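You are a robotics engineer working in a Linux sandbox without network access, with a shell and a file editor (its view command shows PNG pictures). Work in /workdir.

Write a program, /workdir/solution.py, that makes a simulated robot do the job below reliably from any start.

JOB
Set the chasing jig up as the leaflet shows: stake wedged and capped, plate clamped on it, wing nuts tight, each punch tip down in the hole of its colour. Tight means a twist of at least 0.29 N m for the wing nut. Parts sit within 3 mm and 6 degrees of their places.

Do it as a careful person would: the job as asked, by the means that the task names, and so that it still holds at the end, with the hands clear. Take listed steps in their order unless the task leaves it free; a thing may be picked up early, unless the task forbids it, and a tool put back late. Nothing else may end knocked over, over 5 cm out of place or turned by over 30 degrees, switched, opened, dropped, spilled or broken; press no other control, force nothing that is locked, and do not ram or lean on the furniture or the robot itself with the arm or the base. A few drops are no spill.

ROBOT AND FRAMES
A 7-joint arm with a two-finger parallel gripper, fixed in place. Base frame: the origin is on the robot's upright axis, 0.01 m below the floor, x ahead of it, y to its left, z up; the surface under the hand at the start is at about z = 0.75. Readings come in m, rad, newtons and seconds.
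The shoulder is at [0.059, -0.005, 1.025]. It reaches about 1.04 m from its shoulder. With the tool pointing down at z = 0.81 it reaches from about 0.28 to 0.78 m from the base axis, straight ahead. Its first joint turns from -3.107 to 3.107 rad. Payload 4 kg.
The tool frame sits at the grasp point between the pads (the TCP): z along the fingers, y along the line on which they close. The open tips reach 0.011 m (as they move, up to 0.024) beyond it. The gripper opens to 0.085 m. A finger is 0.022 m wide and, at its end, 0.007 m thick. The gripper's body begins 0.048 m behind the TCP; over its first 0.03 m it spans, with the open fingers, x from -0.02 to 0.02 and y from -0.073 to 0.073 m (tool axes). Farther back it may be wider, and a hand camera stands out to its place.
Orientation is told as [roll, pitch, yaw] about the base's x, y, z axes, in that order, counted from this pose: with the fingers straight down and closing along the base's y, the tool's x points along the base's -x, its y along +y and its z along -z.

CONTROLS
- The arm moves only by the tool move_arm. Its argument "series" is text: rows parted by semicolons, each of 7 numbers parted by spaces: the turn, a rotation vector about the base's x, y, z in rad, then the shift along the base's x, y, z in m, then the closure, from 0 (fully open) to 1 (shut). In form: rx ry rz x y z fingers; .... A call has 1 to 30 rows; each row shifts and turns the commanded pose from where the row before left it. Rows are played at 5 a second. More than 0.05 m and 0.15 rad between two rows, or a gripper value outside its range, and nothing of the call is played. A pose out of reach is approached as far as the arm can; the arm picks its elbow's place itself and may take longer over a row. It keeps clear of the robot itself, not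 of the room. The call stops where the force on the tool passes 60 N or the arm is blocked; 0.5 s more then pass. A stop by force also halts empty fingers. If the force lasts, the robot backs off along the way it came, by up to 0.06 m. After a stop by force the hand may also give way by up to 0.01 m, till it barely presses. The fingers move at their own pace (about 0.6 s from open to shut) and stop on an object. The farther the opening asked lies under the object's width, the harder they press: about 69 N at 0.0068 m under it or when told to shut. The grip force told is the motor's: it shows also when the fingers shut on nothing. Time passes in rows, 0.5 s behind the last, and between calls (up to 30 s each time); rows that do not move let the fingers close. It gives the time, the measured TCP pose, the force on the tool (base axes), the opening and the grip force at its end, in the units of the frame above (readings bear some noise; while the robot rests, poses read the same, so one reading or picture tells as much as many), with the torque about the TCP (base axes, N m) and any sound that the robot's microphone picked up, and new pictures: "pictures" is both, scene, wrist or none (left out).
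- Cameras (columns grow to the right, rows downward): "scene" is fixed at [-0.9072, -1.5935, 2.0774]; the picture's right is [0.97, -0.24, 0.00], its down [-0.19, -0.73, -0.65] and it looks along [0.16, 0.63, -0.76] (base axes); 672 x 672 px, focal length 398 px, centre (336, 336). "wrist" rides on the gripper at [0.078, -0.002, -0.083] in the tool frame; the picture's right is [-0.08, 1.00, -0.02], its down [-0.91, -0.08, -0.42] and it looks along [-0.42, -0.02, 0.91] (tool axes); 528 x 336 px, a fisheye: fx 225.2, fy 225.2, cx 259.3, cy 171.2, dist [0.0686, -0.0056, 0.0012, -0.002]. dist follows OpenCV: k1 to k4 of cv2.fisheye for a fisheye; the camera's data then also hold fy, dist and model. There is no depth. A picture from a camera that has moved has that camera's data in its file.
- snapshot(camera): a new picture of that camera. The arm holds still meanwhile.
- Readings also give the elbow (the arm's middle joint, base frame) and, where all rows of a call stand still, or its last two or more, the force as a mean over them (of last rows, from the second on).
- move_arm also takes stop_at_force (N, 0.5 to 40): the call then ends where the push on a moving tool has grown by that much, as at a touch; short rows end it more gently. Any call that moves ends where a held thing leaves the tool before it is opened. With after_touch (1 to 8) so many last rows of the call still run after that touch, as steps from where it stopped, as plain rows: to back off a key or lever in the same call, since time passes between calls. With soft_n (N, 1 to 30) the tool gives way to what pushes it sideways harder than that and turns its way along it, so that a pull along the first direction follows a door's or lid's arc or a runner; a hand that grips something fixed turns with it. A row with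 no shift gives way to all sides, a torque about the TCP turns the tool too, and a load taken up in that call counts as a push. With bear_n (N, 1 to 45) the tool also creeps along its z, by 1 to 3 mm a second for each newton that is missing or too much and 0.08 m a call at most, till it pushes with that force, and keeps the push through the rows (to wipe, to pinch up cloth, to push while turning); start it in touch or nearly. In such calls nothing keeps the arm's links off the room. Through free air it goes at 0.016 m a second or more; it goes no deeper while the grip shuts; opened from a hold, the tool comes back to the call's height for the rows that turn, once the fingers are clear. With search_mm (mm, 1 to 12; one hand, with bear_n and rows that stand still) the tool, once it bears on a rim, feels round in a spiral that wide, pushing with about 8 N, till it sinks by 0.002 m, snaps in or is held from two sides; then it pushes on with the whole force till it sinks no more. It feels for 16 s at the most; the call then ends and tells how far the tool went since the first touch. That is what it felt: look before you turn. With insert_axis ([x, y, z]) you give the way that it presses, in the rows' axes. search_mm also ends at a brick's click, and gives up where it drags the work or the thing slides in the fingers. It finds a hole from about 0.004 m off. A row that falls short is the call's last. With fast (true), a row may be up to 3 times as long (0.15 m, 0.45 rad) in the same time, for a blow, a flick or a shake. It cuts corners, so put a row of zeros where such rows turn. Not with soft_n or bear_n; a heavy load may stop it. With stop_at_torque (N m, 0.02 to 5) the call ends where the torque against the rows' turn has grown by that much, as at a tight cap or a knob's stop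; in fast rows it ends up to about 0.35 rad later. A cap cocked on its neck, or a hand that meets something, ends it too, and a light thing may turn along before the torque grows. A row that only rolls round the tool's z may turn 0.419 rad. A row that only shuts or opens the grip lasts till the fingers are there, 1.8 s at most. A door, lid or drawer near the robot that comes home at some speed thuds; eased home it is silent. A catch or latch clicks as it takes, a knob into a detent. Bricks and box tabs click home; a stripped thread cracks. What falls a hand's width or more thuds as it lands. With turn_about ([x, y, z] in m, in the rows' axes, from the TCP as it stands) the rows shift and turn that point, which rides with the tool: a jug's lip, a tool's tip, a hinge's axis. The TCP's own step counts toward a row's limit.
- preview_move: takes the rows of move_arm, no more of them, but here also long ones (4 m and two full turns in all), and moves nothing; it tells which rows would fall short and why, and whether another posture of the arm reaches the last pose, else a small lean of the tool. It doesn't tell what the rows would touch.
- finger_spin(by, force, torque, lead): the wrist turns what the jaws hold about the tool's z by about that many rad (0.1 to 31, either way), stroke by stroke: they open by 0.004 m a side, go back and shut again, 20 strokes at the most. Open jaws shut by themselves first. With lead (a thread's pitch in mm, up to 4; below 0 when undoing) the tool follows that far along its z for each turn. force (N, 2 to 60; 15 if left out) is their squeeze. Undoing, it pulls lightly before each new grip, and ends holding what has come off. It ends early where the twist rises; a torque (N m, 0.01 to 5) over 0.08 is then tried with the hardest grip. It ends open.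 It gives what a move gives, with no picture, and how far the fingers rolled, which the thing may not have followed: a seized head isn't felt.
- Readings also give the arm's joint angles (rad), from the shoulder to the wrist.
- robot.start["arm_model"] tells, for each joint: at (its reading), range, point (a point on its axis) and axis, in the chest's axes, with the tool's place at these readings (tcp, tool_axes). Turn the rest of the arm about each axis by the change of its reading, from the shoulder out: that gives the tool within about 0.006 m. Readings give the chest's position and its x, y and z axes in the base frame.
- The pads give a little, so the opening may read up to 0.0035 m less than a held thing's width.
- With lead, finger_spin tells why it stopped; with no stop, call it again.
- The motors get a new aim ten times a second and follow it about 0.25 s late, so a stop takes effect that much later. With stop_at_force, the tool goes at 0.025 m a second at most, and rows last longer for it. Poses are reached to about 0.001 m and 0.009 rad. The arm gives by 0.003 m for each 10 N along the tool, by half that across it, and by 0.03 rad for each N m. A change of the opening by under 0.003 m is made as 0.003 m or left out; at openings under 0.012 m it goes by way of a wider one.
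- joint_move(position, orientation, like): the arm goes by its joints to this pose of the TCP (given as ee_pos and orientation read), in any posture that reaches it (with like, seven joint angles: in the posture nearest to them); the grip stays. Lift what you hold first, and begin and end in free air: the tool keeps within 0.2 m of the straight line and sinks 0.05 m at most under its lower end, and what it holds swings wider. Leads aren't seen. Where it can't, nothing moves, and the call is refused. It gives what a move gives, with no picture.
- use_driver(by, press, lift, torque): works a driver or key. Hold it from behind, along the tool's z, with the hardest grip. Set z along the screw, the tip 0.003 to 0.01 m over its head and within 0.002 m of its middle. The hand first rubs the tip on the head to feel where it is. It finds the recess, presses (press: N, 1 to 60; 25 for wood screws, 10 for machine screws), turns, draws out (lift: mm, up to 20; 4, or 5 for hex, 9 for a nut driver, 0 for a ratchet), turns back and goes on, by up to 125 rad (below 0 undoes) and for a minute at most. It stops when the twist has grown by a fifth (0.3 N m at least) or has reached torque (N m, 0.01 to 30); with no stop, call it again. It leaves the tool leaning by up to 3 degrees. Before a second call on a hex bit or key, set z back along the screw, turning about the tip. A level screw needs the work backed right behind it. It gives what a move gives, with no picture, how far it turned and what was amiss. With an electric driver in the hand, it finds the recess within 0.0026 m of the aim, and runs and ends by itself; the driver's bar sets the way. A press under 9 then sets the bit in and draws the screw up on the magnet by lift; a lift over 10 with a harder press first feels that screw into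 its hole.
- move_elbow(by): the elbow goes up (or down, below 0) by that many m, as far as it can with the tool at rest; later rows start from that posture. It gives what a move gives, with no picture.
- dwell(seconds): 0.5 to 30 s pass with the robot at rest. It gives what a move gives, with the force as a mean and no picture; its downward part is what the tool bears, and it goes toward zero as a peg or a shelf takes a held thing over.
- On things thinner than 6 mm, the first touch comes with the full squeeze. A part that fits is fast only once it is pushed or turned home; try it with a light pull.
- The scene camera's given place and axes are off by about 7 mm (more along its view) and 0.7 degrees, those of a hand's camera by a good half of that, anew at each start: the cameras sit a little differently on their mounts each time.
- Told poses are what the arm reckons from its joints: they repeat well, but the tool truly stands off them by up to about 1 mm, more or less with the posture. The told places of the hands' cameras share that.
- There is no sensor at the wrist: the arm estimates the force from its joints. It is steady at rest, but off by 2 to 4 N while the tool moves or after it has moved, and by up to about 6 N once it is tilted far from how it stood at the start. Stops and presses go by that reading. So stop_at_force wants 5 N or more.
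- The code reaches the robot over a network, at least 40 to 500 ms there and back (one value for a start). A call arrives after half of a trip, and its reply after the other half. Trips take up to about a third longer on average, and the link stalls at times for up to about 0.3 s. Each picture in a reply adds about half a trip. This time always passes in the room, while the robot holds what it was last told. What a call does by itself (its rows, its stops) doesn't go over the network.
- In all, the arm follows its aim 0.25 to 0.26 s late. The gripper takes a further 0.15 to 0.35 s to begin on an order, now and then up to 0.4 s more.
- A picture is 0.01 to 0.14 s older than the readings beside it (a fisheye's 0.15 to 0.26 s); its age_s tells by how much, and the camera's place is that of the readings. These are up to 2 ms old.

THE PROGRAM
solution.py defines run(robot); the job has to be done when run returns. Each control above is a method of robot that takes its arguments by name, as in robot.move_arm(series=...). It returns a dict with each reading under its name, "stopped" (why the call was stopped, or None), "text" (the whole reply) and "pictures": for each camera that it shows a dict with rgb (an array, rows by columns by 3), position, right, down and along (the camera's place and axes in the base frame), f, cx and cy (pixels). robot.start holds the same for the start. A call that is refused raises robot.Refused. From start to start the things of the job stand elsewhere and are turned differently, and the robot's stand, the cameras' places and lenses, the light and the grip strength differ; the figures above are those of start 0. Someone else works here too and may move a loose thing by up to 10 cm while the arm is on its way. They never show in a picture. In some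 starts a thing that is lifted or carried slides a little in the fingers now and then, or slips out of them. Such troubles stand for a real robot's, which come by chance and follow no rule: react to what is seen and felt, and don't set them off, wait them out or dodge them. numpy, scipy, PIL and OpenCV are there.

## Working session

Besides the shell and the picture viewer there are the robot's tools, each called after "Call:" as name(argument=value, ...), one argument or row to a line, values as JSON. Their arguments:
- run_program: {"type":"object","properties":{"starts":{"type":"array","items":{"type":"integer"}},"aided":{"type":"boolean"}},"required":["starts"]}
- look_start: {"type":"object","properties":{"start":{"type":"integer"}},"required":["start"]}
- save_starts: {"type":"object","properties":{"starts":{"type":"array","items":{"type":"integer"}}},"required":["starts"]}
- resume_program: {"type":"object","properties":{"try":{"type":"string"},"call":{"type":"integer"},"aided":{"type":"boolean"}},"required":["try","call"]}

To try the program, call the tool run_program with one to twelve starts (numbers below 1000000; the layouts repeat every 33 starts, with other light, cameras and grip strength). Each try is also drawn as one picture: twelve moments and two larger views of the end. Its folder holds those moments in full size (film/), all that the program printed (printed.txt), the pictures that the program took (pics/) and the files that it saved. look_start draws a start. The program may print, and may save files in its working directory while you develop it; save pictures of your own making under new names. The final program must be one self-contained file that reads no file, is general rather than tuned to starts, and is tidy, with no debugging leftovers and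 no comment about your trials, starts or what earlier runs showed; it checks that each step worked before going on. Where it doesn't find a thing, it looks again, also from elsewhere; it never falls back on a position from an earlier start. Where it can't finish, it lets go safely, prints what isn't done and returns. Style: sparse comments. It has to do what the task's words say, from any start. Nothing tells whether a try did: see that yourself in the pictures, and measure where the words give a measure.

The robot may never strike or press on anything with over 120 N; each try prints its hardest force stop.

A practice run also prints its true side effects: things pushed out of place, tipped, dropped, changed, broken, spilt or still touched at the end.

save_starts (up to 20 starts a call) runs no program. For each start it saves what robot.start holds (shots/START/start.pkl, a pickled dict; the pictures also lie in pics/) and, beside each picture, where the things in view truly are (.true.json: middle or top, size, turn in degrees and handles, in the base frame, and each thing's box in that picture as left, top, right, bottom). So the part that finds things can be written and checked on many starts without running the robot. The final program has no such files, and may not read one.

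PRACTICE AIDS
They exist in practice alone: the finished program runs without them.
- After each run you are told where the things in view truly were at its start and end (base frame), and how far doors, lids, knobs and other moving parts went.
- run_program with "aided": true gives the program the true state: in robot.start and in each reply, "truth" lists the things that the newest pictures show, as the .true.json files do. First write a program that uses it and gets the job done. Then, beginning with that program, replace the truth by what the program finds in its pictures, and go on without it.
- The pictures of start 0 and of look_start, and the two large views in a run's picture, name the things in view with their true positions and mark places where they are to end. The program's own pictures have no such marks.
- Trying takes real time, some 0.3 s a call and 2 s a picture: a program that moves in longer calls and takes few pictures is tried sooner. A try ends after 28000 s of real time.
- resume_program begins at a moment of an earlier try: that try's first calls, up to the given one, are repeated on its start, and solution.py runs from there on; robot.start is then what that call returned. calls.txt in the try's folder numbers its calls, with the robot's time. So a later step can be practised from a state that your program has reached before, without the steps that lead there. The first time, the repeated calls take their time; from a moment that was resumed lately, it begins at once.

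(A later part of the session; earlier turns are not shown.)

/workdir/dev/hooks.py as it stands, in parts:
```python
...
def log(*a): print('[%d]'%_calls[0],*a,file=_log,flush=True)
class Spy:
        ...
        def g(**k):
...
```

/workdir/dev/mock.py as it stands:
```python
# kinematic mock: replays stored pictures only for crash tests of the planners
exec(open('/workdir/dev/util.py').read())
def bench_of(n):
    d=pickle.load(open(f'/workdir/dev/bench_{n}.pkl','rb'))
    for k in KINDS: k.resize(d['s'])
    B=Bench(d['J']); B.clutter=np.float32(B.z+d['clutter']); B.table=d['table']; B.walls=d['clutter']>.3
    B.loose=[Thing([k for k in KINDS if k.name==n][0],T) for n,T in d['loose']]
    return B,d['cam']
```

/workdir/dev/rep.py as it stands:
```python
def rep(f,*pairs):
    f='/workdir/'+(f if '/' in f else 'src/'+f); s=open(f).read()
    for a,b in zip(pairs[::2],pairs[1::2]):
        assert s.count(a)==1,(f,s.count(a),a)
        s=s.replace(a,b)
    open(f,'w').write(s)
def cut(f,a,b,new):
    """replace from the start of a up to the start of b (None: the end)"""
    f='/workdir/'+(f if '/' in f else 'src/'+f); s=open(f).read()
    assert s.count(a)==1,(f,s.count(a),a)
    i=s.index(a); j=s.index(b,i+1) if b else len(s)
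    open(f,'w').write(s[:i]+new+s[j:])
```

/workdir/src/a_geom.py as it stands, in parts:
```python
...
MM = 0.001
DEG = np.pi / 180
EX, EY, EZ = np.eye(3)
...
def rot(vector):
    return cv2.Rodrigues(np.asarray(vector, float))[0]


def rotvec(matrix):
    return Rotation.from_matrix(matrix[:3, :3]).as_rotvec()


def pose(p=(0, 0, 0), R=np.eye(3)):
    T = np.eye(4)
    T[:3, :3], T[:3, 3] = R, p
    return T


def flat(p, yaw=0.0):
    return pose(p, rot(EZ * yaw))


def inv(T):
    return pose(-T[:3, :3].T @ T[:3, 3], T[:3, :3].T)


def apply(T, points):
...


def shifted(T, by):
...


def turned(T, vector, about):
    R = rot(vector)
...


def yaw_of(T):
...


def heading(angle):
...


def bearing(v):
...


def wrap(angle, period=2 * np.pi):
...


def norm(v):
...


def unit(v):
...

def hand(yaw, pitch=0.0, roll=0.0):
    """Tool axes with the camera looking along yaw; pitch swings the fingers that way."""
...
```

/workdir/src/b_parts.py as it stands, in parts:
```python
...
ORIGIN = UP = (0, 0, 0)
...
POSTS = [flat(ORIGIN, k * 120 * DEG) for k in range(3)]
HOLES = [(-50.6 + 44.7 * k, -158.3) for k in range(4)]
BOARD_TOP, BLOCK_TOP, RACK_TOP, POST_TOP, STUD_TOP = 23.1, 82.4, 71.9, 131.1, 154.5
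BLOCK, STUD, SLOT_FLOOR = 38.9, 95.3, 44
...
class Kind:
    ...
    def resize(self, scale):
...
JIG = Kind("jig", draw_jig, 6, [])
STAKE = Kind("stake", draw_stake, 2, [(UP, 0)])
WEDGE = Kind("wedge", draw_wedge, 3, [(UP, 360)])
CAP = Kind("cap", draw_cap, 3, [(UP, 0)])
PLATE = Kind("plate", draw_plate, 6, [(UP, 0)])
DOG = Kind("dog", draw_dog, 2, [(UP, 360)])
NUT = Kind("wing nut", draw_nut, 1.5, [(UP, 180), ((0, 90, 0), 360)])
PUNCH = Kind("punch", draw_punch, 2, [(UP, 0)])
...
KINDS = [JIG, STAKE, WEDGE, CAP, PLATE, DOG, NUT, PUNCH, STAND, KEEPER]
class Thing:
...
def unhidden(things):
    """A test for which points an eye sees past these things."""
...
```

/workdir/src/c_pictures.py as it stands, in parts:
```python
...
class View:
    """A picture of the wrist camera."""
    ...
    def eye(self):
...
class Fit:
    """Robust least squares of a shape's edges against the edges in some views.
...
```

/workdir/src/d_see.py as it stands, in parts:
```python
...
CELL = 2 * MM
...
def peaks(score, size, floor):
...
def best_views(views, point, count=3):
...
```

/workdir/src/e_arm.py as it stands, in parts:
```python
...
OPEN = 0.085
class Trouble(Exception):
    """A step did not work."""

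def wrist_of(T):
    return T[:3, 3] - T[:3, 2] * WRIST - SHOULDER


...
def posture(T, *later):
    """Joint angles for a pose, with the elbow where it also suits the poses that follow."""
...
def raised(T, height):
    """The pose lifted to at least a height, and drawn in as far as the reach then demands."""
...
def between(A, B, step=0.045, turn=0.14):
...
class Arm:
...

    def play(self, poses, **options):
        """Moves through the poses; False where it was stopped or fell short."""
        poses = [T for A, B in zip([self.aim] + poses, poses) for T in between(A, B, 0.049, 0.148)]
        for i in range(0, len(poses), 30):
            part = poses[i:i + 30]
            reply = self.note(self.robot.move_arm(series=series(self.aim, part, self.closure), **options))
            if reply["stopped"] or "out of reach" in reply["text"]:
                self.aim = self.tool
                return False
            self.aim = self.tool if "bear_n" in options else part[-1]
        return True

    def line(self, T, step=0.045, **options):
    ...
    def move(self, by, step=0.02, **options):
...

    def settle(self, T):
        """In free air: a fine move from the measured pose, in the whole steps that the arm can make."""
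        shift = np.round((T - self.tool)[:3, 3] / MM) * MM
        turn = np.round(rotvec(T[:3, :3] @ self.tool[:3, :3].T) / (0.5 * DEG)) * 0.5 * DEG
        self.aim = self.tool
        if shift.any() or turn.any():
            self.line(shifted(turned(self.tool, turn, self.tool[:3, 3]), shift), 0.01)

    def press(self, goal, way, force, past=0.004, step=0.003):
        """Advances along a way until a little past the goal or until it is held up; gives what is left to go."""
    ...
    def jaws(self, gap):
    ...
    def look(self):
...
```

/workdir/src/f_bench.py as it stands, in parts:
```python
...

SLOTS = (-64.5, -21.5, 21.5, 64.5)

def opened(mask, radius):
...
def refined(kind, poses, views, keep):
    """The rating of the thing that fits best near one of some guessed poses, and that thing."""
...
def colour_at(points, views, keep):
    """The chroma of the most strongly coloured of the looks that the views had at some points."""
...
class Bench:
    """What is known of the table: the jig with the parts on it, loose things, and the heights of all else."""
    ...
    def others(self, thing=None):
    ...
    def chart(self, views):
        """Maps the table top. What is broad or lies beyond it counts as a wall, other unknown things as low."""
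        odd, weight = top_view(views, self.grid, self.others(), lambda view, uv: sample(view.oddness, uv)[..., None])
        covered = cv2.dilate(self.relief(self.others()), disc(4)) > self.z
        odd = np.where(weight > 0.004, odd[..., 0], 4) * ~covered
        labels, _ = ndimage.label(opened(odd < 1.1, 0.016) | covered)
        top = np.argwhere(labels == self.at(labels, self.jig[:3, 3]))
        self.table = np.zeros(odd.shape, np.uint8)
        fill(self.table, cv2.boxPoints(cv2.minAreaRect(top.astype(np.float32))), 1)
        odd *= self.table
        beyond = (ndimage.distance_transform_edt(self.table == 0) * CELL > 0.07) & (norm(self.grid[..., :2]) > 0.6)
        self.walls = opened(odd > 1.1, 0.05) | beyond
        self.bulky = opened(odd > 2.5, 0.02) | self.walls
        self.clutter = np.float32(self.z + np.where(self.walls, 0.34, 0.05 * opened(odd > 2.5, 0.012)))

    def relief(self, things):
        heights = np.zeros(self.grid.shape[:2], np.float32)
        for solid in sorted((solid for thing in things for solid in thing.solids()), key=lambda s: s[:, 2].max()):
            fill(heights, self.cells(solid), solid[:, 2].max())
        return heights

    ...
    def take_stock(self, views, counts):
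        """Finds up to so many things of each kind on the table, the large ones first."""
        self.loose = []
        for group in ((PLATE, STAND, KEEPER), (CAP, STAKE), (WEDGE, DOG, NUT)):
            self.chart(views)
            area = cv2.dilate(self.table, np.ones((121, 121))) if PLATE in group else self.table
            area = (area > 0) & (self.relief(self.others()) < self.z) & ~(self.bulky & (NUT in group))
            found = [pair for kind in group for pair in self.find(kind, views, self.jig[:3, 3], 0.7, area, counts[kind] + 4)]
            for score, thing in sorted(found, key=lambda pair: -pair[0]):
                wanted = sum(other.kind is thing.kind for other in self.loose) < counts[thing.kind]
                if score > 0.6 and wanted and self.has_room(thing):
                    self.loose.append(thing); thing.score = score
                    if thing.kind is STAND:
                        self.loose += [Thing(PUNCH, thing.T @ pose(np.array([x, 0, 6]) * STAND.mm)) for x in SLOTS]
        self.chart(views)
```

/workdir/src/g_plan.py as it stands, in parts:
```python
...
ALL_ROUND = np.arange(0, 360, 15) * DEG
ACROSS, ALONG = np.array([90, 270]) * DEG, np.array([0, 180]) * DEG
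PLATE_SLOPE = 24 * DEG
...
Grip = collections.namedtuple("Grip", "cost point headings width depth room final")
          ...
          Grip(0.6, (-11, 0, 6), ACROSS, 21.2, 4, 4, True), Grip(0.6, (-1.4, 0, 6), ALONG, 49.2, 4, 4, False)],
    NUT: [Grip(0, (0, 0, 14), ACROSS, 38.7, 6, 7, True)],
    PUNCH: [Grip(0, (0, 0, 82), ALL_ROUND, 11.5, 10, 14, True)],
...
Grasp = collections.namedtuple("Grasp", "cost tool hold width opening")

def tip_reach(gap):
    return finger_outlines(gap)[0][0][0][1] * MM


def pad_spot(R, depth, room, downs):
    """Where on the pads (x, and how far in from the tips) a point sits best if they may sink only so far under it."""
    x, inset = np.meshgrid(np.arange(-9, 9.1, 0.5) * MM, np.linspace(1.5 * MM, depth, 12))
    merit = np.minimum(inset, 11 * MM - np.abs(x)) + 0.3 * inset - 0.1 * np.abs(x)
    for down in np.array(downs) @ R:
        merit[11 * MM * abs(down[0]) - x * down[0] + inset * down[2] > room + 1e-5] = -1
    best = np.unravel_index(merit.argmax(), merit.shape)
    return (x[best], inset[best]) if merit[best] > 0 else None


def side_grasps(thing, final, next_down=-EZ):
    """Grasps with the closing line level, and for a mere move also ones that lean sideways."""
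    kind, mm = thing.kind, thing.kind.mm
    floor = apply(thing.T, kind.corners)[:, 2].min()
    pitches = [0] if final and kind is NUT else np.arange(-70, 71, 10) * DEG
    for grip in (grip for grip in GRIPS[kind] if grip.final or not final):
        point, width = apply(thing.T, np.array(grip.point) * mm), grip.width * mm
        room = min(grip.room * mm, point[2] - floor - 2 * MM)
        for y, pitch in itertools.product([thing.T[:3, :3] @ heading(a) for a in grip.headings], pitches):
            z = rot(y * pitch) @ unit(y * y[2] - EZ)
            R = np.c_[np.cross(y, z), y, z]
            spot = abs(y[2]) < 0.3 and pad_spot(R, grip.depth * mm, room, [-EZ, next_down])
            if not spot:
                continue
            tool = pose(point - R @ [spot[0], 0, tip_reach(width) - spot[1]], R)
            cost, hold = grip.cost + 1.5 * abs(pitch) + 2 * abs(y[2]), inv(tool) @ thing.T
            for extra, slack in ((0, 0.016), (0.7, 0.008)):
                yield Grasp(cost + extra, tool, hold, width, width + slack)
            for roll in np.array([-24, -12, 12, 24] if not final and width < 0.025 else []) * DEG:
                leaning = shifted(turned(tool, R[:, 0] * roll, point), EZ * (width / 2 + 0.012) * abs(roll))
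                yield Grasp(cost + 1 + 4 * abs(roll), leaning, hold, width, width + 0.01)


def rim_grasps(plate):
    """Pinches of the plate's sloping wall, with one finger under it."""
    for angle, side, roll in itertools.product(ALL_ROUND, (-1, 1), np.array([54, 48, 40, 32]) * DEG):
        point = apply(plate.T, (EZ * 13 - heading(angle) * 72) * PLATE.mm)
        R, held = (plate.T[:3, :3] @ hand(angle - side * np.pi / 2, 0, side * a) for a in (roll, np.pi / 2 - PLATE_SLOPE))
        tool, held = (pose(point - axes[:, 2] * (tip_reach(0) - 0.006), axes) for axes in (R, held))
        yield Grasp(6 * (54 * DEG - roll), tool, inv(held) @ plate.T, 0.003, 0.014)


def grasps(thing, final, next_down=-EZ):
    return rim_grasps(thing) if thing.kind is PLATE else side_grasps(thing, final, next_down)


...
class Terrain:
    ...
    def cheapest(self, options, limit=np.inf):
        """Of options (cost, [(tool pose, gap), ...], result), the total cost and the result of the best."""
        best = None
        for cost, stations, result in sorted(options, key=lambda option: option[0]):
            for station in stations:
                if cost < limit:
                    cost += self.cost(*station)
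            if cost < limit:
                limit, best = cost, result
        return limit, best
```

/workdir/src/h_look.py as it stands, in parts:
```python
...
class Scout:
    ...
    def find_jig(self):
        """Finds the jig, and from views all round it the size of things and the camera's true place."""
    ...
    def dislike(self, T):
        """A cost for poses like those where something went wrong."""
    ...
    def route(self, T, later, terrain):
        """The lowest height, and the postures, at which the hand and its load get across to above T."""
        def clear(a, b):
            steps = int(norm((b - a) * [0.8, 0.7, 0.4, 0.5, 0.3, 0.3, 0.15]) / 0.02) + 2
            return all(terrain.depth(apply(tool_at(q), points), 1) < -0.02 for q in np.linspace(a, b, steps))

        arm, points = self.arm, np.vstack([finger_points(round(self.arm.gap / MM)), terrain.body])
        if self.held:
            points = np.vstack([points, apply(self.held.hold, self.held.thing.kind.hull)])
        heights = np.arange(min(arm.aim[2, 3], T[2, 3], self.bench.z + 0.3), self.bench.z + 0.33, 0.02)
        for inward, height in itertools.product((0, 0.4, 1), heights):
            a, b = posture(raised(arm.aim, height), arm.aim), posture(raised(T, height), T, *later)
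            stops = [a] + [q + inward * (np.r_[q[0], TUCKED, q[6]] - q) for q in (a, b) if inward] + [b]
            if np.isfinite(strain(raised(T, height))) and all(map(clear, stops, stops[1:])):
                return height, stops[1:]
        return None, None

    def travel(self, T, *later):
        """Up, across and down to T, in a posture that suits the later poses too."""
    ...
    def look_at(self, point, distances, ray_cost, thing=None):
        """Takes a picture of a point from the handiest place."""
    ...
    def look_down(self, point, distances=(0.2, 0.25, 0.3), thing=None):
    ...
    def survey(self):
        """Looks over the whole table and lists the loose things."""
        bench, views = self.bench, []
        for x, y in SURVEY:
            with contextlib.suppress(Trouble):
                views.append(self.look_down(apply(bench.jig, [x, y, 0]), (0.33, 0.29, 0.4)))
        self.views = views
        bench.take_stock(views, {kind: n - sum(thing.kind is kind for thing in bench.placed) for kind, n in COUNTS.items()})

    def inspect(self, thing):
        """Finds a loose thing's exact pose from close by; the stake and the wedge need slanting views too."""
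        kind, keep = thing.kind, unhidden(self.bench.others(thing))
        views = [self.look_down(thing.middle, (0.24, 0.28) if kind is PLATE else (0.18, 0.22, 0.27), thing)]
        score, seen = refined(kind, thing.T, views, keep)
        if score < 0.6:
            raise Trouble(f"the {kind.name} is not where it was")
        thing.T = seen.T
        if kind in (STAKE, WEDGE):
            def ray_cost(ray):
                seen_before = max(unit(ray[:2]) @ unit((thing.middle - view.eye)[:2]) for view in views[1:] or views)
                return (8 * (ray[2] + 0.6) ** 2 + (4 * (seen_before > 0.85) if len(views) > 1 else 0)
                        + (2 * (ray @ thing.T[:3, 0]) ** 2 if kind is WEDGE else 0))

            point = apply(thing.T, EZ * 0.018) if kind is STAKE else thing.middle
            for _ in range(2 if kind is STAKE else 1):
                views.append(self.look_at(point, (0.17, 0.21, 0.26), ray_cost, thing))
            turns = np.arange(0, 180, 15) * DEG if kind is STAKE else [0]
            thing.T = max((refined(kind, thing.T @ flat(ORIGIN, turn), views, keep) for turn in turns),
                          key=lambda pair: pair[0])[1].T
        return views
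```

```bash
cd /workdir && cat > /tmp/p.py <<'E'
exec(open('/workdir/dev/rep.py').read())
cut('f_bench.py','        beyond = (ndimage','    def relief','''        beyond = (ndimage.distance_transform_edt(self.table == 0) * CELL > 0.07) & (norm(self.grid[..., :2]) > 0.6)
        broad, back = opened(odd > 1.1, 0.05), apply(inv(self.jig), self.grid)[..., 0]
        easel = np.clip(0.1 + 1.5 * (back - back[broad & (back > 0.17)].min(initial=1)), 0.1, WALL)
        self.bulky = opened(odd > 2.5, 0.02) | broad | beyond
        self.strays = opened(odd > 2, 0.003) & ~broad
        self.clutter = np.float32(self.z + np.select([beyond, broad, opened(odd > 2.5, 0.012)], [WALL, easel, 0.05]))

''')
rep('f_bench.py','SLOTS = (','WALL = 0.34\nSLOTS = (','What is broad or lies beyond it counts as a wall, other unknown things as low.','Beyond it stands a wall, what is broad slopes like the leaflet, and the rest is low.',
'self.loose.append(thing); thing.score = score','self.loose.append(thing)\n                    thing.score = score  #D')
cut('h_look.py','    def inspect(self',None,'''    def inspect(self, thing):
        """Finds a loose thing's exact pose from close by; the stake and the wedge need slanting views too."""
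        def slant(ray):
            seen_before = any(unit(ray[:2]) @ unit((thing.middle - view.eye)[:2]) > 0.85 for view in views[1:])
            return 8 * (ray[2] + 0.6) ** 2 + 4 * seen_before + 2 * (kind is WEDGE) * (ray @ thing.T[:3, 0]) ** 2

        def best(turns):
            return refined(kind, [turned(thing.T, EZ * turn * DEG, thing.middle) for turn in turns], views, keep)

        kind, keep = thing.kind, unhidden(self.bench.others(thing))
        views = [self.look_down(thing.middle, (0.24, 0.28) if kind is PLATE else (0.18, 0.22, 0.27), thing)]
        score, seen = best({DOG: (0, 180), NUT: (0, -40, 40)}.get(kind, [0]))
        log('inspect', kind.name, round(score, 2), terr(seen))  #D
        if score < 0.6:
            raise Gone(thing)
        thing.T = seen.T
        if kind in (STAKE, WEDGE):
            point = apply(thing.T, EZ * 0.018) if kind is STAKE else thing.middle
            for _ in range(2 if kind is STAKE else 1):
                views.append(self.look_at(point, (0.17, 0.21, 0.26), slant, thing))
            thing.T = best(range(0, 180, 15) if kind is STAKE else (0, 180))[1].T
            log('  slant', terr(thing))  #D
''')
rep('h_look.py','(0.33, 0.29, 0.4)','(0.33, 0.29, 0.4, 0.46)','self.bench.z + 0.3), self.bench.z + 0.33, 0.02)','self.bench.z + 0.36), self.bench.z + 0.39, 0.02)')
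rep('e_arm.py','def wrist_of','''class Gone(Trouble):
    """A thing is not where it was."""

    def __init__(self, thing):
        super().__init__(f"the {thing.kind.name} is not where it was")
        self.thing = thing


def wrist_of''')
E
python3 /tmp/p.py
cat > src/i_handle.py <<'E'


# ---------------------------------------------------------------- taking and putting

def way_in(T, height):
    """The poses by which the hand comes down to T; fingers that lie one above the other end along themselves."""
    back = shifted(T, -T[:3, 2] * (0.025 if abs(T[2, 1]) > 0.1 else 0))
    return [raised(back, back[2, 3] + height), back, T]


def spun(T, turns):
    return [T @ flat(ORIGIN, turn) for turn in turns]


class Handler(Scout):
    """Takes loose things, and puts them down or into their places."""

    def free_spots(self, thing):
        """A few clear places on the table, in easy reach and not far from a thing."""
        bench = self.bench
        free = (np.maximum(bench.clutter, bench.relief(bench.others(thing))) <= bench.z + MM) & (bench.table > 0)
        room = ndimage.distance_transform_edt(free) * CELL - thing.kind.radius
        cost = (30 * np.maximum(0.07 - room, 0) + 3 * norm(bench.grid - thing.middle) + 99 * (room < 0.015)
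                + 12 * np.maximum(abs(norm(bench.grid[..., :2]) - 0.6) - 0.08, 0))
        return [(cost[i, j], bench.grid[i, j]) for i, j in peaks(-cost, 41, -50)[:4]]

    def plan(self, thing, goals, way):
        """A grasp and where to take the thing: to one of its goals, or first to where it can be taken better."""
        def options(grasps, targets, way):
            costs = [(grasp.cost + terrain.cost(grasp.tool, grasp.opening), grasp) for grasp in grasps]
            for cost, grasp in sorted((pair for pair in costs if pair[0] < np.inf), key=lambda pair: pair[0])[:250]:
                hover, back, _ = way_in(grasp.tool, 0.05)
                cost, unhold = cost + self.dislike(grasp.tool), inv(grasp.hold)
                for extra, target in targets:
                    T = target @ unhold
                    yield (cost + extra + self.dislike(T),
                           [(T, grasp.width + 0.01, 1), (shifted(T, -0.06 * way), grasp.width, 0.3),
                            (back, grasp.opening, 0.1), (hover, grasp.opening, 0.3)], (grasp, target))

        terrain, kind = self.terrain(thing), thing.kind
        upright = thing.T[2, 2] > 0.95
        cost, best = terrain.cheapest(options(grasps(thing, True) if upright else [], [(0, goal) for goal in goals], way))
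        log('plan', kind.name, round(cost, 2))  #D
        if cost < 5:
            return *best, True
        targets = [(extra, flat(spot, yaw) @ kind.rests[0][0]) for extra, spot in self.free_spots(thing) for yaw in ALL_ROUND[::2]]
        cost, detour = terrain.cheapest(options(grasps(thing, False, -thing.T[:3, 2]), targets, -EZ), cost - 1.5)
        log('  detour', round(cost, 2), detour is not None)  #D
        if not (best or detour):
            raise Trouble(f"the {kind.name} can't be taken where it lies")
        return *(detour or best), not detour

    def take(self, thing, grasp):
        arm, kind, keep = self.arm, thing.kind, unhidden(self.bench.others(thing))
        self.travel(way_in(grasp.tool, 0.04)[0], grasp.tool)
        arm.jaws(grasp.opening)
        score, seen = refined(kind, [thing.T], [arm.look()], keep)
        log('hover', kind.name, round(score, 2), (seen.middle - thing.middle) / MM, terr(seen))  #D
        if score < 0.5 or norm(seen.middle - thing.middle) > 0.005:
            raise Gone(thing)
        shift = (seen.middle - thing.middle) * [0.6, 0.6, 0]
        thing.T, path = shifted(thing.T, shift), way_in(shifted(grasp.tool, shift), 0.04)
        if not arm.play(path[1:], stop_at_force=9):
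            self.shunned.append(grasp.tool)
            arm.line(path[0])
            raise Gone(thing)
        arm.settle(path[-1])
        hold = inv(arm.tool) @ path[-1] @ grasp.hold
        arm.jaws(grasp.width - (0.004 if kind is CAP else 0.012))
        log('gripped', kind.name, round((arm.gap - grasp.width) / MM, 1), arm.reply['grip_force'])  #D
        if not -0.0038 < arm.gap - grasp.width < 0.004:
            arm.jaws(max(grasp.opening, arm.gap + 0.008))
            arm.play(path[1::-1])
            raise Gone(thing)
        self.held = Held(thing, hold, arm.gap)
        self.reseat(arm.look())  #D

    def reseat(self, view):
        """Sees how the held thing lies in the fingers now."""
        def place(x):
            return view.tool @ shifted(turned(held.hold, x[3:6], EZ * 0.015), x[:3]) @ flat(ORIGIN, x[6])

        held = self.held
        spread = np.r_[np.array([1, 0.5, 0.5]) * MM, np.array([0.3, 2, 0.3, 2 if held.thing.kind is STAKE else 0.01]) * DEG]
        fit = Fit(held.thing.kind.shape, [view], place, np.zeros(7), spread, (6, 4, 3, 2), unhidden(self.bench.others(held.thing)))
        log('reseat', held.thing.kind.name, (fit.x[:3] / MM).round(1), (fit.x[3:] / DEG).round(1), round(fit.quality, 2), terr(Thing(held.thing.kind, place(np.zeros(7)))))  #D
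        draw(view, [Thing(held.thing.kind, place(np.zeros(7)))])  #D

    def carry(self, *targets):
        """Takes the held thing to the first of some poses."""
        self.travel(*map(self.held.tool_for, targets))

    def let_go(self):
        arm, thing = self.arm, self.held.thing
        thing.T, self.held = arm.tool @ self.held.hold, None
        arm.jaws(arm.gap + 0.011)
        hover, back, _ = way_in(arm.aim, 0.04)
        arm.line(back, 0.005)
        arm.line(hover, 0.015)

    def set_down(self, target):
        self.carry(shifted(target, EZ * 0.02), target)
        self.reseat(self.arm.look())
        left = self.arm.press(self.held.tool_for(target), -EZ, 6, 0.001)
        log('set down', round(left / MM, 1))  #D
        self.let_go()

    def jig_shift(self, view, point):
        """By how much the jig near a point seems shifted from where the arm now stands."""
        hidden = unhidden(self.bench.others(self.bench.placed[0]))
        fit = Fit(JIG.shape, [view], lambda x: shifted(self.bench.jig, x), np.zeros(3), np.array([0.5, 0.5, 0.1]) * MM, (4, 3, 2),
                  lambda points, eye: (norm(points - point) < 0.1) & hidden(points, eye))
        log('jig shift', (fit.x / MM).round(1), round(fit.quality, 2))  #D
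        return fit.x

    def insert(self, goal, way, depth):
        """Feeds the held thing along a way to its goal; it enters its seat a depth before that."""
        arm, held = self.arm, self.held
        self.carry(shifted(goal, -way * (depth + 0.015)), goal)
        for _ in range(3):
            view = arm.look()
            self.reseat(view)
            held.thing.T = view.tool @ held.hold
            home = held.tool_for(shifted(goal, self.jig_shift(view, goal[:3, 3] - way * depth)))
            arm.line(shifted(home, -way * (depth + 0.004)), 0.01)
            arm.settle(shifted(home, -way * (depth + 0.003)))
            left = arm.press(home, way, 8, 0.002)
            log('pressed', round(left / MM, 1), ((arm.tool - home)[:3, 3] / MM).round(1), arm.force)  #D
            if left > 0.0015:
                self.reseat(arm.look())  #D
                arm.play([arm.aim] * 2, bear_n=10, search_mm=3, insert_axis=way.tolist())
                left = arm.press(home, way, 10, 0.002)
                log('searched', round(left / MM, 1), ((arm.tool - home)[:3, 3] / MM).round(1), arm.force)  #D
            if left < 0.0015:
                self.reseat(arm.look())  #D
                return
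            arm.move(-way * (depth - left + 0.01), 0.004)
        raise Trouble(f"the {held.thing.kind.name} did not go in")
E
cat > src/j_job.py <<'E'


# ---------------------------------------------------------------- the job

STAKE_SEAT, WEDGE_SEAT, CAP_SEAT, PLATE_SEAT, PUNCH_SEAT = 31.4, -18.5, 96, 112.5, 29
DOG_TOP = POST_TOP + 9.8


class Job(Handler):
    def seat(self, x, y, z, frame=np.eye(4)):
        return self.bench.jig @ frame @ pose(np.array([x, y, z]) * JIG.mm)

    def fetch(self, kind, goals, way=-EZ, choice=None):
        """Takes a thing of a kind in a grasp that suits one of the goals; gives the thing and that goal."""
        thing = min((thing for thing in self.bench.loose if thing.kind is kind),
                    key=choice or (lambda thing: norm(thing.middle - goals[0][:3, 3])))
        for _ in range(4):
            self.inspect(thing)
            grasp, target, final = self.plan(thing, goals, way)
            self.take(thing, grasp)
            if final:
                return thing, target
            self.set_down(target)
        raise Trouble(f"the {kind.name} could not be taken the right way")

    def confirm(self, thing, goal):
        view = self.arm.look()
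        score, seen = refined(thing.kind, [goal], [view], unhidden(self.bench.others(thing)))
        log('confirm', thing.kind.name, round(score, 2), ((seen.T - goal)[:3, 3] / MM).round(1), terr(Thing(thing.kind, goal)))  #D
        draw(view, [Thing(thing.kind, goal)])  #D
        thing.T = goal
        self.bench.loose.remove(thing)
        self.bench.placed.append(thing)

    def fit_part(self, kind, goals, depth, choice=None):
        thing, goal = self.fetch(kind, goals, choice=choice)
        self.insert(goal, -EZ, depth * JIG.mm)
        self.let_go()
        self.confirm(thing, goal)

    def stake(self):
        self.fit_part(STAKE, spun(self.seat(0, 0, STAKE_SEAT), ALONG), 51)

    def wedge(self):
        arm, way = self.arm, self.bench.jig[:3, 0]
        thing, goal = self.fetch(WEDGE, [self.seat(-34, 0, SLOT_FLOOR + 1)], way)
        self.insert(goal, way, 66 * JIG.mm)
        self.let_go()
        end, options = apply(self.seat(WEDGE_SEAT, 0, SLOT_FLOOR), np.array([-60.5, 0, 8]) * JIG.mm), []
        for yaw, lean in itertools.product(ALONG, np.arange(10, 41, 10) * DEG):
            R = self.bench.jig[:3, :3] @ rot(-EY * lean) @ hand(yaw)
            T = pose(end - R @ [0.011 * np.sign(R[:, 0] @ way), 0, tip_reach(0)], R)
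            options.append((lean, [(shifted(T, way * by), 0, 1) for by in (0.006, -0.025)], T))
        _, T = self.terrain(thing).cheapest(options)
        arm.jaws(0)
        self.travel(shifted(T, -way * 0.026), T)
        for force in (10, 10, 10):
            left = arm.press(T, way, force, 0.025, 0.002)
            arm.look()  #D
            log('pushed', round(left / MM, 1), arm.force, terr(Thing(WEDGE, self.seat(WEDGE_SEAT, 0, SLOT_FLOOR))))  #D
        arm.move(-way * 0.015)
        arm.move(EZ * 0.04)
        arm.jaws(0.06)
        self.confirm(thing, self.seat(WEDGE_SEAT, 0, SLOT_FLOOR))

    def cap(self):
        self.fit_part(CAP, spun(self.seat(0, 0, CAP_SEAT), ALL_ROUND), 9)

    def plate(self):
        thing, goal = self.fetch(PLATE, spun(self.seat(0, 0, PLATE_SEAT), ALL_ROUND))
        self.carry(shifted(goal, EZ * 0.05), goal)
        self.reseat(self.arm.look())
        left = self.arm.press(self.held.tool_for(goal), -EZ, 7, 0.0)
        log('plate down', round(left / MM, 1), self.arm.force)  #D
        self.reseat(self.arm.look())  #D
        self.let_go()
        self.arm.jaws(OPEN)
        self.look_down(goal[:3, 3], (0.22, 0.26))
        self.confirm(thing, goal)

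    def dog(self, post):
        self.fit_part(DOG, [self.seat(STUD, 0, POST_TOP, post)], STUD_TOP - POST_TOP)

    def nut(self, post):
        arm = self.arm
        thing, goal = self.fetch(NUT, spun(self.seat(STUD, 0, STUD_TOP - 3, post), ALL_ROUND))
        goal = min(spun(goal, ALL_ROUND), key=lambda T: abs(posture(self.held.tool_for(T))[6] - 1.5))
        self.insert(goal, -EZ, 3 * JIG.mm)
        start, width = arm.aim, self.held.width
        for stroke in range(24):
            free = arm.twist(-np.pi, bear_n=4, stop_at_torque=0.5) if stroke < 1 else arm.twist(-np.pi, -0.0006, stop_at_torque=0.5)
            log('stroke', stroke, free, ((arm.tool - start)[:3, 3] / MM).round(1), round(rotvec(arm.tool @ inv(start))[2], 2), arm.force, arm.reply['torque'], arm.gap)  #D
            if not free:
                for _ in range(3):  #D
                    arm.twist(-0.03)  #D
                    log('  more', round(rotvec(arm.tool @ inv(start))[2], 3), arm.reply['torque'], arm.gap)  #D
                    if arm.reply['torque'][2] > 0.75: break  #D
                break
            arm.jaws(width + 0.011)
            arm.twist(np.pi)
            arm.jaws(width - 0.002)
        goal = arm.tool @ self.held.hold
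        self.held = None
        arm.jaws(width + 0.011)
        log('open', arm.reply['torque'])  #D
        arm.move(EZ * 0.04)
        self.confirm(thing, pose(self.seat(STUD, 0, DOG_TOP, post)[:3, 3], goal[:3, :3]))

    def punch(self, hole):
        def mismatch(thing):
            views = [view for view in best_views(self.views, thing.middle, 8) if unit(view.eye - thing.middle)[2] < 0.85]
            band = colour_at(apply(thing.T, np.outer([72, 76, 80], EZ) * JIG.mm), views, unhidden([]))
            return norm(unit(band) - unit(self.ring_colours[hole]))

        self.fit_part(PUNCH, spun(self.seat(*HOLES[hole], PUNCH_SEAT), ALL_ROUND), RACK_TOP - PUNCH_SEAT, mismatch)

    def steps(self):
        return ([("stake", self.stake), ("wedge", self.wedge), ("cap", self.cap), ("plate", self.plate)]
                + [(f"dog {i + 1}", functools.partial(self.dog, post)) for i, post in enumerate(POSTS)]
                + [(f"wing nut {i + 1}", functools.partial(self.nut, post)) for i, post in enumerate(POSTS)]
                + [(f"punch {i + 1}", functools.partial(self.punch, i)) for i in range(4)])
E
cat > /tmp/p.py <<'E'
exec(open('/workdir/dev/rep.py').read())
rep('g_plan.py','''            for station in stations:
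                if cost < limit:
                    cost += self.cost(*station)''','''            for T, gap, weight in stations:
                if cost < limit:
                    cost += weight * self.cost(T, gap)''','[(tool pose, gap), ...]','[(tool pose, gap, weight), ...]',
'def tip_reach','''class Held:
    """A thing in the fingers: its pose in the tool frame, and the opening on it."""

    def __init__(self, thing, hold, width):
        self.thing, self.hold, self.width = thing, hold, width

    def tool_for(self, T):
        return T @ inv(self.hold)


def tip_reach''')
rep('e_arm.py','''        poses = [T for A, B in zip([self.aim] + poses, poses) for T in between(A, B, 0.049, 0.148)]''','''        poses = [T for A, B in zip([self.aim] + poses, poses) for T in between(A, B, 0.049, turn)]''',
'def play(self, poses, **options):','def play(self, poses, turn=0.148, **options):',
'    def settle(self','''    def twist(self, angle, rise=0.0, **options):
        """Rolls the downward tool about its own axis, anticlockwise as seen from above."""
        parts = np.linspace(0, 1, int(abs(angle) / 0.4) + 2)[1:]
        return self.play([self.aim @ flat(-EZ * rise * t, -angle * t) for t in parts], 0.41, **options)

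    def settle(self''')
E
python3 /tmp/p.py
cat >> dev/hooks.py <<'E'
TN={'keeper':'keeper','stake':'steel','wedge':'wedge','cap':'cap','plate':'plate','dog':'dog','wing nut':'nut','punch stand':'stand','punch':'banded'}
def terr(t):
    L=[x for x in _truth[0] or [] if TN[t.kind.name] in x['name']]
    if not L: return ''
    x=min(L,key=lambda x:norm(x['centre']-t.middle)); y=yaw_of(t.T) if abs(t.T[2,2])>.7 else bearing(t.T[:3,2])
    return '| err %s yaw %.1f tilt %s %s'%(((t.middle-x['centre'])*1000).round(1),wrap(y-x['yaw']*DEG,np.pi/2)/DEG,x['tilt'],x['name'][:3] if t.kind is PUNCH else '')
def draw(view,things):
    pickle.dump((JIG.mm/MM,[(t.kind.name,t.T) for t in things]),open('d%04d.pkl'%view.n,'wb'))
import zlib,base64,traceback
def save_state(job,i):
    b=job.bench; th=lambda L:[(t.kind.name,{k:v for k,v in vars(t).items() if k!='kind'}) for t in L]
    d=dict(i=i,s=JIG.mm/MM,optics=vars(job.arm.optics),closure=job.arm.closure,job={k:v for k,v in vars(job).items() if k not in('arm','bench','views','held')},
        bench={k:v for k,v in vars(b).items() if k not in('grid','placed','loose')},placed=th(b.placed),loose=th(b.loose),
        views=[({k:x for k,x in vars(v).items() if k in('told','tool','gap','focal','centre','lens','n')},cv2.imencode('.jpg',v.rgb.astype(np.uint8))[1]) for v in job.views])
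    open('state_%02d_%d.bin'%(i,_calls[0]),'wb').write(base64.b64encode(zlib.compress(pickle.dumps(d))))
def load_state(job,text):
    d=pickle.loads(zlib.decompress(base64.b64decode(text))); K={k.name:k for k in KINDS}
    for k in KINDS: k.resize(d['s'])
    def th(L):
        out=[Thing(K[n],v['T']) for n,v in L]
        for t,(n,v) in zip(out,L): vars(t).update(v)
        return out
    vars(job.arm.optics).update(d['optics']); job.arm.closure=d['closure']; vars(job).update(d['job'])
    job.bench=Bench(d['bench']['jig']); vars(job.bench).update(d['bench']); job.bench.placed=th(d['placed']); job.bench.loose=th(d['loose']); job.views=[]
    for a,j in d['views']:
        v=View.__new__(View); vars(v).update(a); v.rgb=cv2.imdecode(j,1).astype(np.float32); v.optics=job.arm.optics; job.views.append(v)
    return d['i']
STATE=None
E
cat > dev/e8.py <<'E'
def run(robot):
    job=Job(Spy(robot)); first=0
    try:
        if STATE: first=load_state(job,STATE)
        else: job.find_jig(); job.survey(); log('jig',job.bench.jig[:3,3],yaw_of(job.bench.jig)/DEG,JIG.mm/MM,len(job.views),len(job.bench.loose))
        for i,(name,step) in list(enumerate(job.steps()))[first:]:
            save_state(job,i); log('=====',name,'t',job.arm.reply['time'],'cpu',round(time.process_time())); step()
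    except Exception: log(traceback.format_exc())
E
dev/exp.sh dev/e8.py
```

```text
(no output)
```

```bash
cd /workdir && cat > dev/plantest.py <<'E'
exec(open('/workdir/dev/mock.py').read())
out=[]
def log(*a): out.append(a)
for n in sys.argv[1:]:
    B,cam=bench_of(n); j=Job.__new__(Job); j.bench=B; j.camera=cam; j.shunned=[]; j.held=None; line=[]; t0=time.time()
    S=[(STAKE,spun(j.seat(0,0,STAKE_SEAT),ALONG),-EZ),(WEDGE,[j.seat(-34,0,45)],B.jig[:3,0]),(CAP,spun(j.seat(0,0,CAP_SEAT),ALL_ROUND),-EZ),(PLATE,spun(j.seat(0,0,PLATE_SEAT),ALL_ROUND),-EZ)]
    S+=[(DOG,[j.seat(STUD,0,POST_TOP,p)],-EZ) for p in POSTS]+[(NUT,spun(j.seat(STUD,0,STUD_TOP-3,p),ALL_ROUND),-EZ) for p in POSTS]+[(PUNCH,spun(j.seat(*h,PUNCH_SEAT),ALL_ROUND),-EZ) for h in HOLES]
    for k,goals,way in S:
        th=min((t for t in B.loose if t.kind is k),key=lambda t:norm(t.middle-goals[0][:3,3])); s=k.name[:3]
        for i in range(3):
            out.clear()
            try: g,T,fin=j.plan(th,goals,way)
            except Trouble as e: s+=' FAIL'; T=goals[0]; break
            s+=' %s%.1f/%d'%('' if fin else 'S',out[0][2] if fin else out[1][1],round(np.arccos(min(1,-g.tool[2,2]))/DEG)); th.T=T
            if fin: break
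        th.T=T; B.loose.remove(th); B.placed.append(th); line.append(s)
    print(n,round(time.time()-t0),'s:',', '.join(line),flush=True)
E
export OMP_NUM_THREADS=1; python3 dev/plantest.py 0 13 2 > /tmp/a.txt 2>&1 & python3 dev/plantest.py 21 11 8; wait; cat /tmp/a.txt
```

```text
21 3 s: sta 0.5/20, wed S3.5/50 3.6/30, cap 0.5/10, pla 2.3/32, dog 0.7/0, dog 0.2/0, dog 0.7/20, win FAIL, win FAIL, win FAIL, pun 0.0/0, pun 0.0/0, pun 0.0/0, pun 0.0/0
11 3 s: sta 0.1/0, wed 2.2/10, cap 0.2/0, pla FAIL, dog S1.9/10 0.2/0, dog 0.2/0, dog 0.4/0, win FAIL, win FAIL, win FAIL, pun 0.0/0, pun 0.0/0, pun 0.0/0, pun 0.0/0
8 2 s: sta 0.2/0, wed 0.8/0, cap 1.0/30, pla FAIL, dog 0.8/0, dog 2.7/0, dog 0.2/0, win FAIL, win FAIL, win FAIL, pun 0.0/0, pun 0.0/0, pun 0.0/0, pun 0.0/0
0 2 s: sta 1.1/10, wed 0.3/0, cap 0.7/20, pla FAIL, dog 0.2/0, dog 0.5/0, dog 1.2/20, win FAIL, win FAIL, win FAIL, pun 0.0/0, pun 0.2/0, pun 0.1/0, pun 0.3/10
13 2 s: sta FAIL, wed 2.0/0, cap 0.2/0, pla 2.3/32, dog 1.0/0, dog 0.6/0, dog 0.2/0, win FAIL, win FAIL, win FAIL, pun 0.0/0, pun 0.0/0, pun 0.0/0, pun 0.3/10
2 2 s: sta 1.9/30, wed 0.4/0, cap 0.7/10, pla FAIL, dog 0.8/10, dog 0.8/10, dog 0.7/10, win FAIL, win FAIL, win FAIL, pun 0.0/0, pun 0.2/0, pun 0.0/0, pun 0.0/0
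```

```bash
cd /workdir && sed -n '/lat\b\|PL\|plate/,$p' dev/e3.py | tail -16; tail -8 runs/011_start4/log.txt | cut -c1-250; sed -n 54,64p runs/011_start4/trace.txt | cut -c1-260;  head -12 runs/012_start4/log.txt | cut -c1-200
```

```text
    for i in range(6):
        a.line(shifted(a.aim,JIG[:3,0]*0.003),0.003); log('in',tr('wedge'),tr('steel'),a.tool[:3,3]-P[:3,3],a.force)
        if norm(a.force)>15: break
    a.jaws(0.03); a.line(shifted(a.aim,-JIG[:3,0]*0.03)); a.look(); log(tr('wedge'),tr('steel'))
    G=grasp([0.713,0.476,Z+0.012],hand(36*DEG+np.pi,-22*DEG),0.056,0.005); H=inv(G)@flat([0.713,0.476,Z],36*DEG)
    go(a,shifted(G,EZ*0.04)); a.jaws(0.075); a.line(G,0.01); a.jaws(0.053); log(a.gap,a.reply['grip_force'])
    P=flat([*JIG[:2,3],zs+0.075],-70*DEG)@inv(H)
    go(a,shifted(P,EZ*0.006)); a.look(); log(tr('cap'))
    a.line(shifted(P,-EZ*0.025),0.002,stop_at_force=8); a.look(); log('in',tr('cap'),a.tool[:3,3]-P[:3,3],a.force)
    for i in range(3):
        a.line(shifted(a.aim,-EZ*0.003),0.003); log('in',tr('cap'),a.tool[:3,3]-P[:3,3],a.force)
    a.line(a.tool); a.jaws(0.075); a.line(shifted(a.aim,EZ*0.05)); a.look(); log(tr('cap'))
    c=np.array([0.392,0.344,Z]); az=-30*DEG
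    G=grasp(c-heading(az)*0.069+EZ*0.0135,hand(az-np.pi/2,0,48*DEG),0.0,0.008)
    a.jaws(0.022); go(a,shifted(G,-G[:3,2]*0.03)); a.look(); a.line(G,0.003,stop_at_force=8); a.look(); log(tr('plate'),a.tool[:3,3]-G[:3,3],a.force)
    a.jaws(0); a.look(); log(a.gap,tr('plate'),a.force); a.line(shifted(a.aim,EZ*0.04),0.005); a.look(); log(a.gap,tr('plate'),a.force)
[46] in [([0.462, 0.121, 0.845], -42.0, 0, [0.836, 0.854])] [ 0.0001 -0.0004 -0.0115] [ 0.  -0.1  2.8]
[47] in [([0.462, 0.121, 0.845], -42.0, 0, [0.836, 0.854])] [ 0.0001 -0.0003 -0.0116] [-1.3 -0.7  9.7]
[48] in [([0.462, 0.121, 0.845], -42.0, 0, [0.836, 0.854])] [ 0.0002 -0.0003 -0.0116] [-2.3 -1.2 15.5]
[49] in [([0.462, 0.121, 0.845], -42.0, 0, [0.836, 0.854])] [ 0.0003 -0.0001 -0.0136] [-2.5 -1.7 18.9]
[53] [([0.462, 0.121, 0.845], -42.0, 0, [0.836, 0.854])]
[58] [([0.392, 0.344, 0.75], -87.0, 0, [0.741, 0.759])] [-0.0042  0.0027  0.0045] [-3.4  0.1  2.5]
[60] 0.0056 [([0.393, 0.343, 0.751], -87.0, 1, [0.74, 0.761])] [-2.7  0.8  4.6]
[62] 0.0029 [([0.388, 0.345, 0.767], -90.0, 18, [0.725, 0.81])] [-2.1 -0.7  2.4]
54 move_arm {'n': 1, 'd': [0.0, 0.0, 0.0], 'g': 22.0} -> ee_pos=[0.459, 0.1271, 0.9102] orientation=[-0.006, 0.384, 1.914] ft_force=[0.5, 0.2, 0.2] mean force=[0.52, 0.23, 0.33] torque=[-0.03, 0.17, -0.01] finger_gap=0.0221 grip_force=0.0 joint angles=[0.759, 
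55 move_arm {'n': 30, 'd': [-157.2, 268.4, -124.9], 'g': 22.0} -> ee_pos=[0.3024, 0.3962, 0.7848] orientation=[0.841, 0.002, -2.096] ft_force=[-2.7, -1.1, 2.1] torque=[0.27, -0.06, 0.34] finger_gap=0.0221 grip_force=0.1 joint angles=[1.379, 0.991, -0.175, 1.60
56 move_arm {'pictures': 'wrist', 'n': 1, 'd': [0.0, 0.0, 0.0], 'g': 22.0} -> ee_pos=[0.3026, 0.3957, 0.7851] orientation=[0.838, 0.002, -2.094] ft_force=[-2.9, -1.2, 2.5] mean force=[-2.73, -1.11, 2.48] torque=[0.25, -0.03, 0.35] finger_gap=0.0221 grip_force=
57 move_arm {'stop_at_force': 8, 'n': 10, 'd': [19.3, -11.3, -19.9], 'g': 22.0} -> stopped=stopped in row 10: the force on the tool changed by as much as was asked; the commanded pose now lies on the row's line, as far along as the tool got ee_pos=[0.3177, 0.3
58 move_arm {'pictures': 'wrist', 'n': 1, 'd': [0.0, 0.0, 0.0], 'g': 22.0} -> ee_pos=[0.3176, 0.3872, 0.7698] orientation=[0.838, 0.002, -2.094] ft_force=[-3.4, 0.1, 2.5] mean force=[-3.41, 0.01, 2.59] torque=[-0.01, -0.01, 0.2] finger_gap=0.0216 grip_force=0.
59 move_arm {'n': 1, 'd': [0.0, 0.0, 0.0], 'g': 0.0} -> ee_pos=[0.3177, 0.387, 0.7706] orientation=[0.848, -0.002, -2.093] ft_force=[-2.9, 0.7, 4.3] mean force=[-3.27, 0.53, 3.34] torque=[-0.16, -0.26, 0.28] finger_gap=0.0056 grip_force=33.3 joint angles=[1.36
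60 move_arm {'pictures': 'wrist', 'n': 1, 'd': [0.0, 0.0, 0.0], 'g': 0.0} -> ee_pos=[0.3176, 0.387, 0.7704] orientation=[0.85, -0.002, -2.093] ft_force=[-2.7, 0.8, 4.6] mean force=[-2.76, 0.78, 4.5] torque=[-0.18, -0.3, 0.3] finger_gap=0.0056 grip_force=34.6 j
61 move_arm {'n': 9, 'd': [0.0, 0.0, 40.0], 'g': 0.0} -> ee_pos=[0.3174, 0.3869, 0.8089] orientation=[0.841, 0.002, -2.094] ft_force=[-2.0, -0.7, 2.4] torque=[-0.01, -0.03, 0.02] finger_gap=0.0029 grip_force=30.4 joint angles=[1.351, 0.932, -0.168, 1.642, 0.94
62 move_arm {'pictures': 'wrist', 'n': 1, 'd': [0.0, 0.0, 0.0], 'g': 0.0} -> ee_pos=[0.3174, 0.387, 0.8091] orientation=[0.841, 0.0, -2.094] ft_force=[-2.1, -0.7, 2.4] mean force=[-2.01, -0.67, 2.38] torque=[-0.04, -0.04, 0.01] finger_gap=0.0029 grip_force=30.
[0] [[ 0.9395 -0.1385 -0.3133  0.4935]
 [-0.3426 -0.3793 -0.8595  0.2074]
 [ 0.0002  0.9149 -0.4038  0.8778]
 [ 0.      0.      0.      1.    ]] (np.float64(inf), array([ 0.5651,  1.4554, -0.8447,  0.5151,  1.256 ,  2.4477, -1.1549]))
[1] GO FAILED time: 135.3
ee_pos: [0.4614, 0.2567, 0.9996]
orientation: [1.026, -0.04, 3.089]
ft_force: [0.2, 1.8, -0.7]
torque: [0.09, -0.08, 0.06]
finger_gap: 0.0029
grip_force: 30.3
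joint angles: [1.175, 1.154, 0.967, 0.787, 0.038, 2.046, -0.384]
```

```bash
cd /workdir && grep -E "^\[(2|3|4)\]" runs/012_start4/log.txt | cut -c1-200; cat > /tmp/p.py <<'E'
exec(open('/workdir/dev/rep.py').read())
cut('g_plan.py','def rim_grasps','def grasps(','''def rim_grasps(plate):
    """Pinches of the plate's sloping wall, with one finger under it and just above the table."""
    for angle, side, roll in itertools.product(ALL_ROUND, (-1, 1), np.array([54, 48, 40, 32]) * DEG):
        tip = apply(plate.T, (EZ * 13.5 - heading(angle) * 67) * PLATE.mm)
        axes = [plate.T[:3, :3] @ hand(angle - side * np.pi / 2, 0, side * a) for a in (roll, np.pi / 2 - PLATE_SLOPE)]
        tool, level = (pose(tip - R[:, 2] * tip_reach(0), R) for R in axes)
        opening = 2 * ((13.5 * PLATE.mm - 1.5 * MM) / np.sin(roll) - 7.5 * MM)
        yield Grasp(5 * abs(50 * DEG - roll), tool, inv(level) @ plate.T, 0.004, opening)


''')
rep('g_plan.py','def pad_spot(R, depth, room, downs):','def pad_spot(R, depth, limits):','''    for down in np.array(downs) @ R:
''','''    for down, room in ((down @ R, room) for down, room in limits):
''','''        room = min(grip.room * mm, point[2] - floor - 2 * MM)
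''','''        limits = [(-EZ, point[2] - floor - 1.6 * MM), (-thing.T[:3, 2], grip.room * mm)]
''','pad_spot(R, grip.depth * mm, room, [-EZ, next_down])','pad_spot(R, grip.depth * mm, limits)',
'def side_grasps(thing, final, next_down=-EZ):','def side_grasps(thing, final):','def grasps(thing, final, next_down=-EZ):','def grasps(thing, final):','side_grasps(thing, final, next_down)','side_grasps(thing, final)',
'38.7, 6, 7, True)]','38.7, 6, 7, True), Grip(0.1, (0, 0, 16), ACROSS, 38.7, 6, 14.5, False)]',
'''            cost, hold = grip.cost + 1.5 * abs(pitch) + 2 * abs(y[2]), inv(tool) @ thing.T
''','''            cost = grip.cost + 1.5 * abs(pitch) + 2 * abs(y[2]) + max(0, 3.5 - spot[1] / MM) / 2
            hold = inv(tool) @ thing.T
''')
rep('i_handle.py','grasps(thing, False, -thing.T[:3, 2])','grasps(thing, False)')
E
python3 /tmp/p.py; export OMP_NUM_THREADS=1; (python3 dev/stock.py 0 > /tmp/s0.txt 2>&1 &  python3 dev/stock.py 1 > /tmp/s1.txt 2>&1; wait); cat /tmp/s0.txt /tmp/s1.txt | grep -v "16 \[\]"; python3 dev/plantest.py 0 13 2 6 7 16 18 > /tmp/a.txt 2>&1 & python3 dev/plantest.py 21 11 8 19 24 26 27; wait; cat /tmp/a.txt
```

```text
[2] [([0.455, 0.17, 0.969], -152.0, 12, [0.939, 0.999])] 0.0029
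14_18 17 16 [('keeper', array([0.759, 0.236, 0.764]), np.float64(1.27))]
21 3 s: sta 0.5/20, wed S3.5/50 3.6/30, cap 0.5/10, pla 0.2/48, dog 0.6/10, dog 0.2/0, dog 0.8/10, win FAIL, win FAIL, win S2.7/20 0.0/0, pun 0.0/0, pun 0.0/0, pun 0.0/0, pun 0.0/0
11 3 s: sta 0.1/0, wed 2.2/10, cap 0.2/0, pla 0.2/48, dog S1.9/10 0.2/0, dog 0.2/0, dog 0.4/0, win FAIL, win FAIL, win S2.6/20 0.0/0, pun 0.0/0, pun 0.0/0, pun 0.0/0, pun 0.0/0
8 3 s: sta 0.2/0, wed 0.8/0, cap 1.0/30, pla 0.2/48, dog 0.2/0, dog 2.7/0, dog 0.2/0, win S2.7/30 0.0/0, win S2.0/30 0.0/0, win FAIL, pun 0.0/0, pun 0.0/0, pun 0.0/0, pun 0.0/0
19 3 s: sta 0.1/0, wed 0.3/0, cap 0.5/10, pla 0.2/48, dog 0.2/0, dog 0.5/0, dog S1.5/0 0.2/0, win FAIL, win S2.4/20 0.0/0, win FAIL, pun 0.0/0, pun 0.0/0, pun 0.0/0, pun 0.0/0
24 3 s: sta 0.6/20, wed 3.5/30, cap 0.3/0, pla 0.2/48, dog S3.8/40 0.2/0, dog 0.2/0, dog 0.4/0, win FAIL, win S1.2/40 0.0/0, win S1.3/20 0.0/0, pun 0.0/0, pun 0.0/0, pun 0.0/0, pun 0.0/0
26 3 s: sta 0.6/20, wed 0.8/10, cap 0.5/10, pla 0.2/48, dog 1.2/10, dog 0.8/0, dog 0.6/10, win FAIL, win S2.3/30 0.0/0, win FAIL, pun 0.0/0, pun 0.2/0, pun 0.0/0, pun 0.0/0
27 3 s: sta 0.5/20, wed 0.3/0, cap 1.0/30, pla 0.4/48, dog 0.6/0, dog 0.6/0, dog 0.2/0, win S3.1/30 0.0/0, win S1.5/30 0.0/0, win S4.3/20 0.0/0, pun 0.0/0, pun 0.2/0, pun 0.0/0, pun 0.0/0
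0 3 s: sta 0.4/0, wed 0.3/0, cap 0.7/20, pla 0.4/48, dog 0.2/0, dog 0.5/0, dog 1.4/20, win S3.9/20 0.0/0, win S3.3/20 0.0/0, win S2.1/50 0.0/0, pun 0.0/0, pun 0.2/0, pun 0.1/0, pun 0.3/10
13 3 s: sta 1.4/10, wed 2.0/0, cap 0.2/0, pla 0.2/48, dog 0.6/0, dog 0.6/0, dog 0.2/0, win FAIL, win S1.8/40 0.0/0, win S2.8/20 0.0/0, pun 0.0/0, pun 0.0/0, pun 0.0/0, pun 0.3/10
2 3 s: sta 1.9/30, wed 0.4/0, cap 0.7/10, pla 0.2/48, dog 0.8/10, dog 1.0/20, dog 0.8/10, win S3.0/20 0.0/0, win FAIL, win S4.1/20 0.0/0, pun 0.0/0, pun 0.2/0, pun 0.0/0, pun 0.0/0
6 3 s: sta 1.2/30, wed 2.0/20, cap 0.5/0, pla 0.2/48, dog 1.9/0, dog 0.6/0, dog 0.2/0, win S2.0/30 0.0/0, win FAIL, win S1.5/30 0.0/0, pun 0.0/0, pun 0.2/0, pun 0.0/0, pun 0.0/0
7 3 s: sta 0.5/20, wed 0.6/0, cap 0.5/10, pla 0.2/48, dog S3.1/16 0.2/0, dog 0.5/0, dog 0.2/0, win FAIL, win FAIL, win S3.5/20 0.0/0, pun 0.0/0, pun 0.0/0, pun 0.0/0, pun 0.0/0
16 3 s: sta 0.3/10, wed S5.1/23 1.4/10, cap 0.7/20, pla 0.2/48, dog 1.8/10, dog 0.8/10, dog 0.8/10, win FAIL, win FAIL, win S2.5/50 0.0/0, pun 0.0/0, pun 0.0/0, pun 0.0/0, pun 0.0/0
18 3 s: sta 0.4/0, wed 2.0/20, cap 0.2/0, pla 0.4/48, dog 0.4/0, dog 0.8/10, dog 0.6/0, win S3.3/20 0.0/0, win S2.3/40 0.0/0, win S2.2/20 0.0/0, pun 0.3/10, pun 0.3/10, pun 0.2/0, pun 0.1/0
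```

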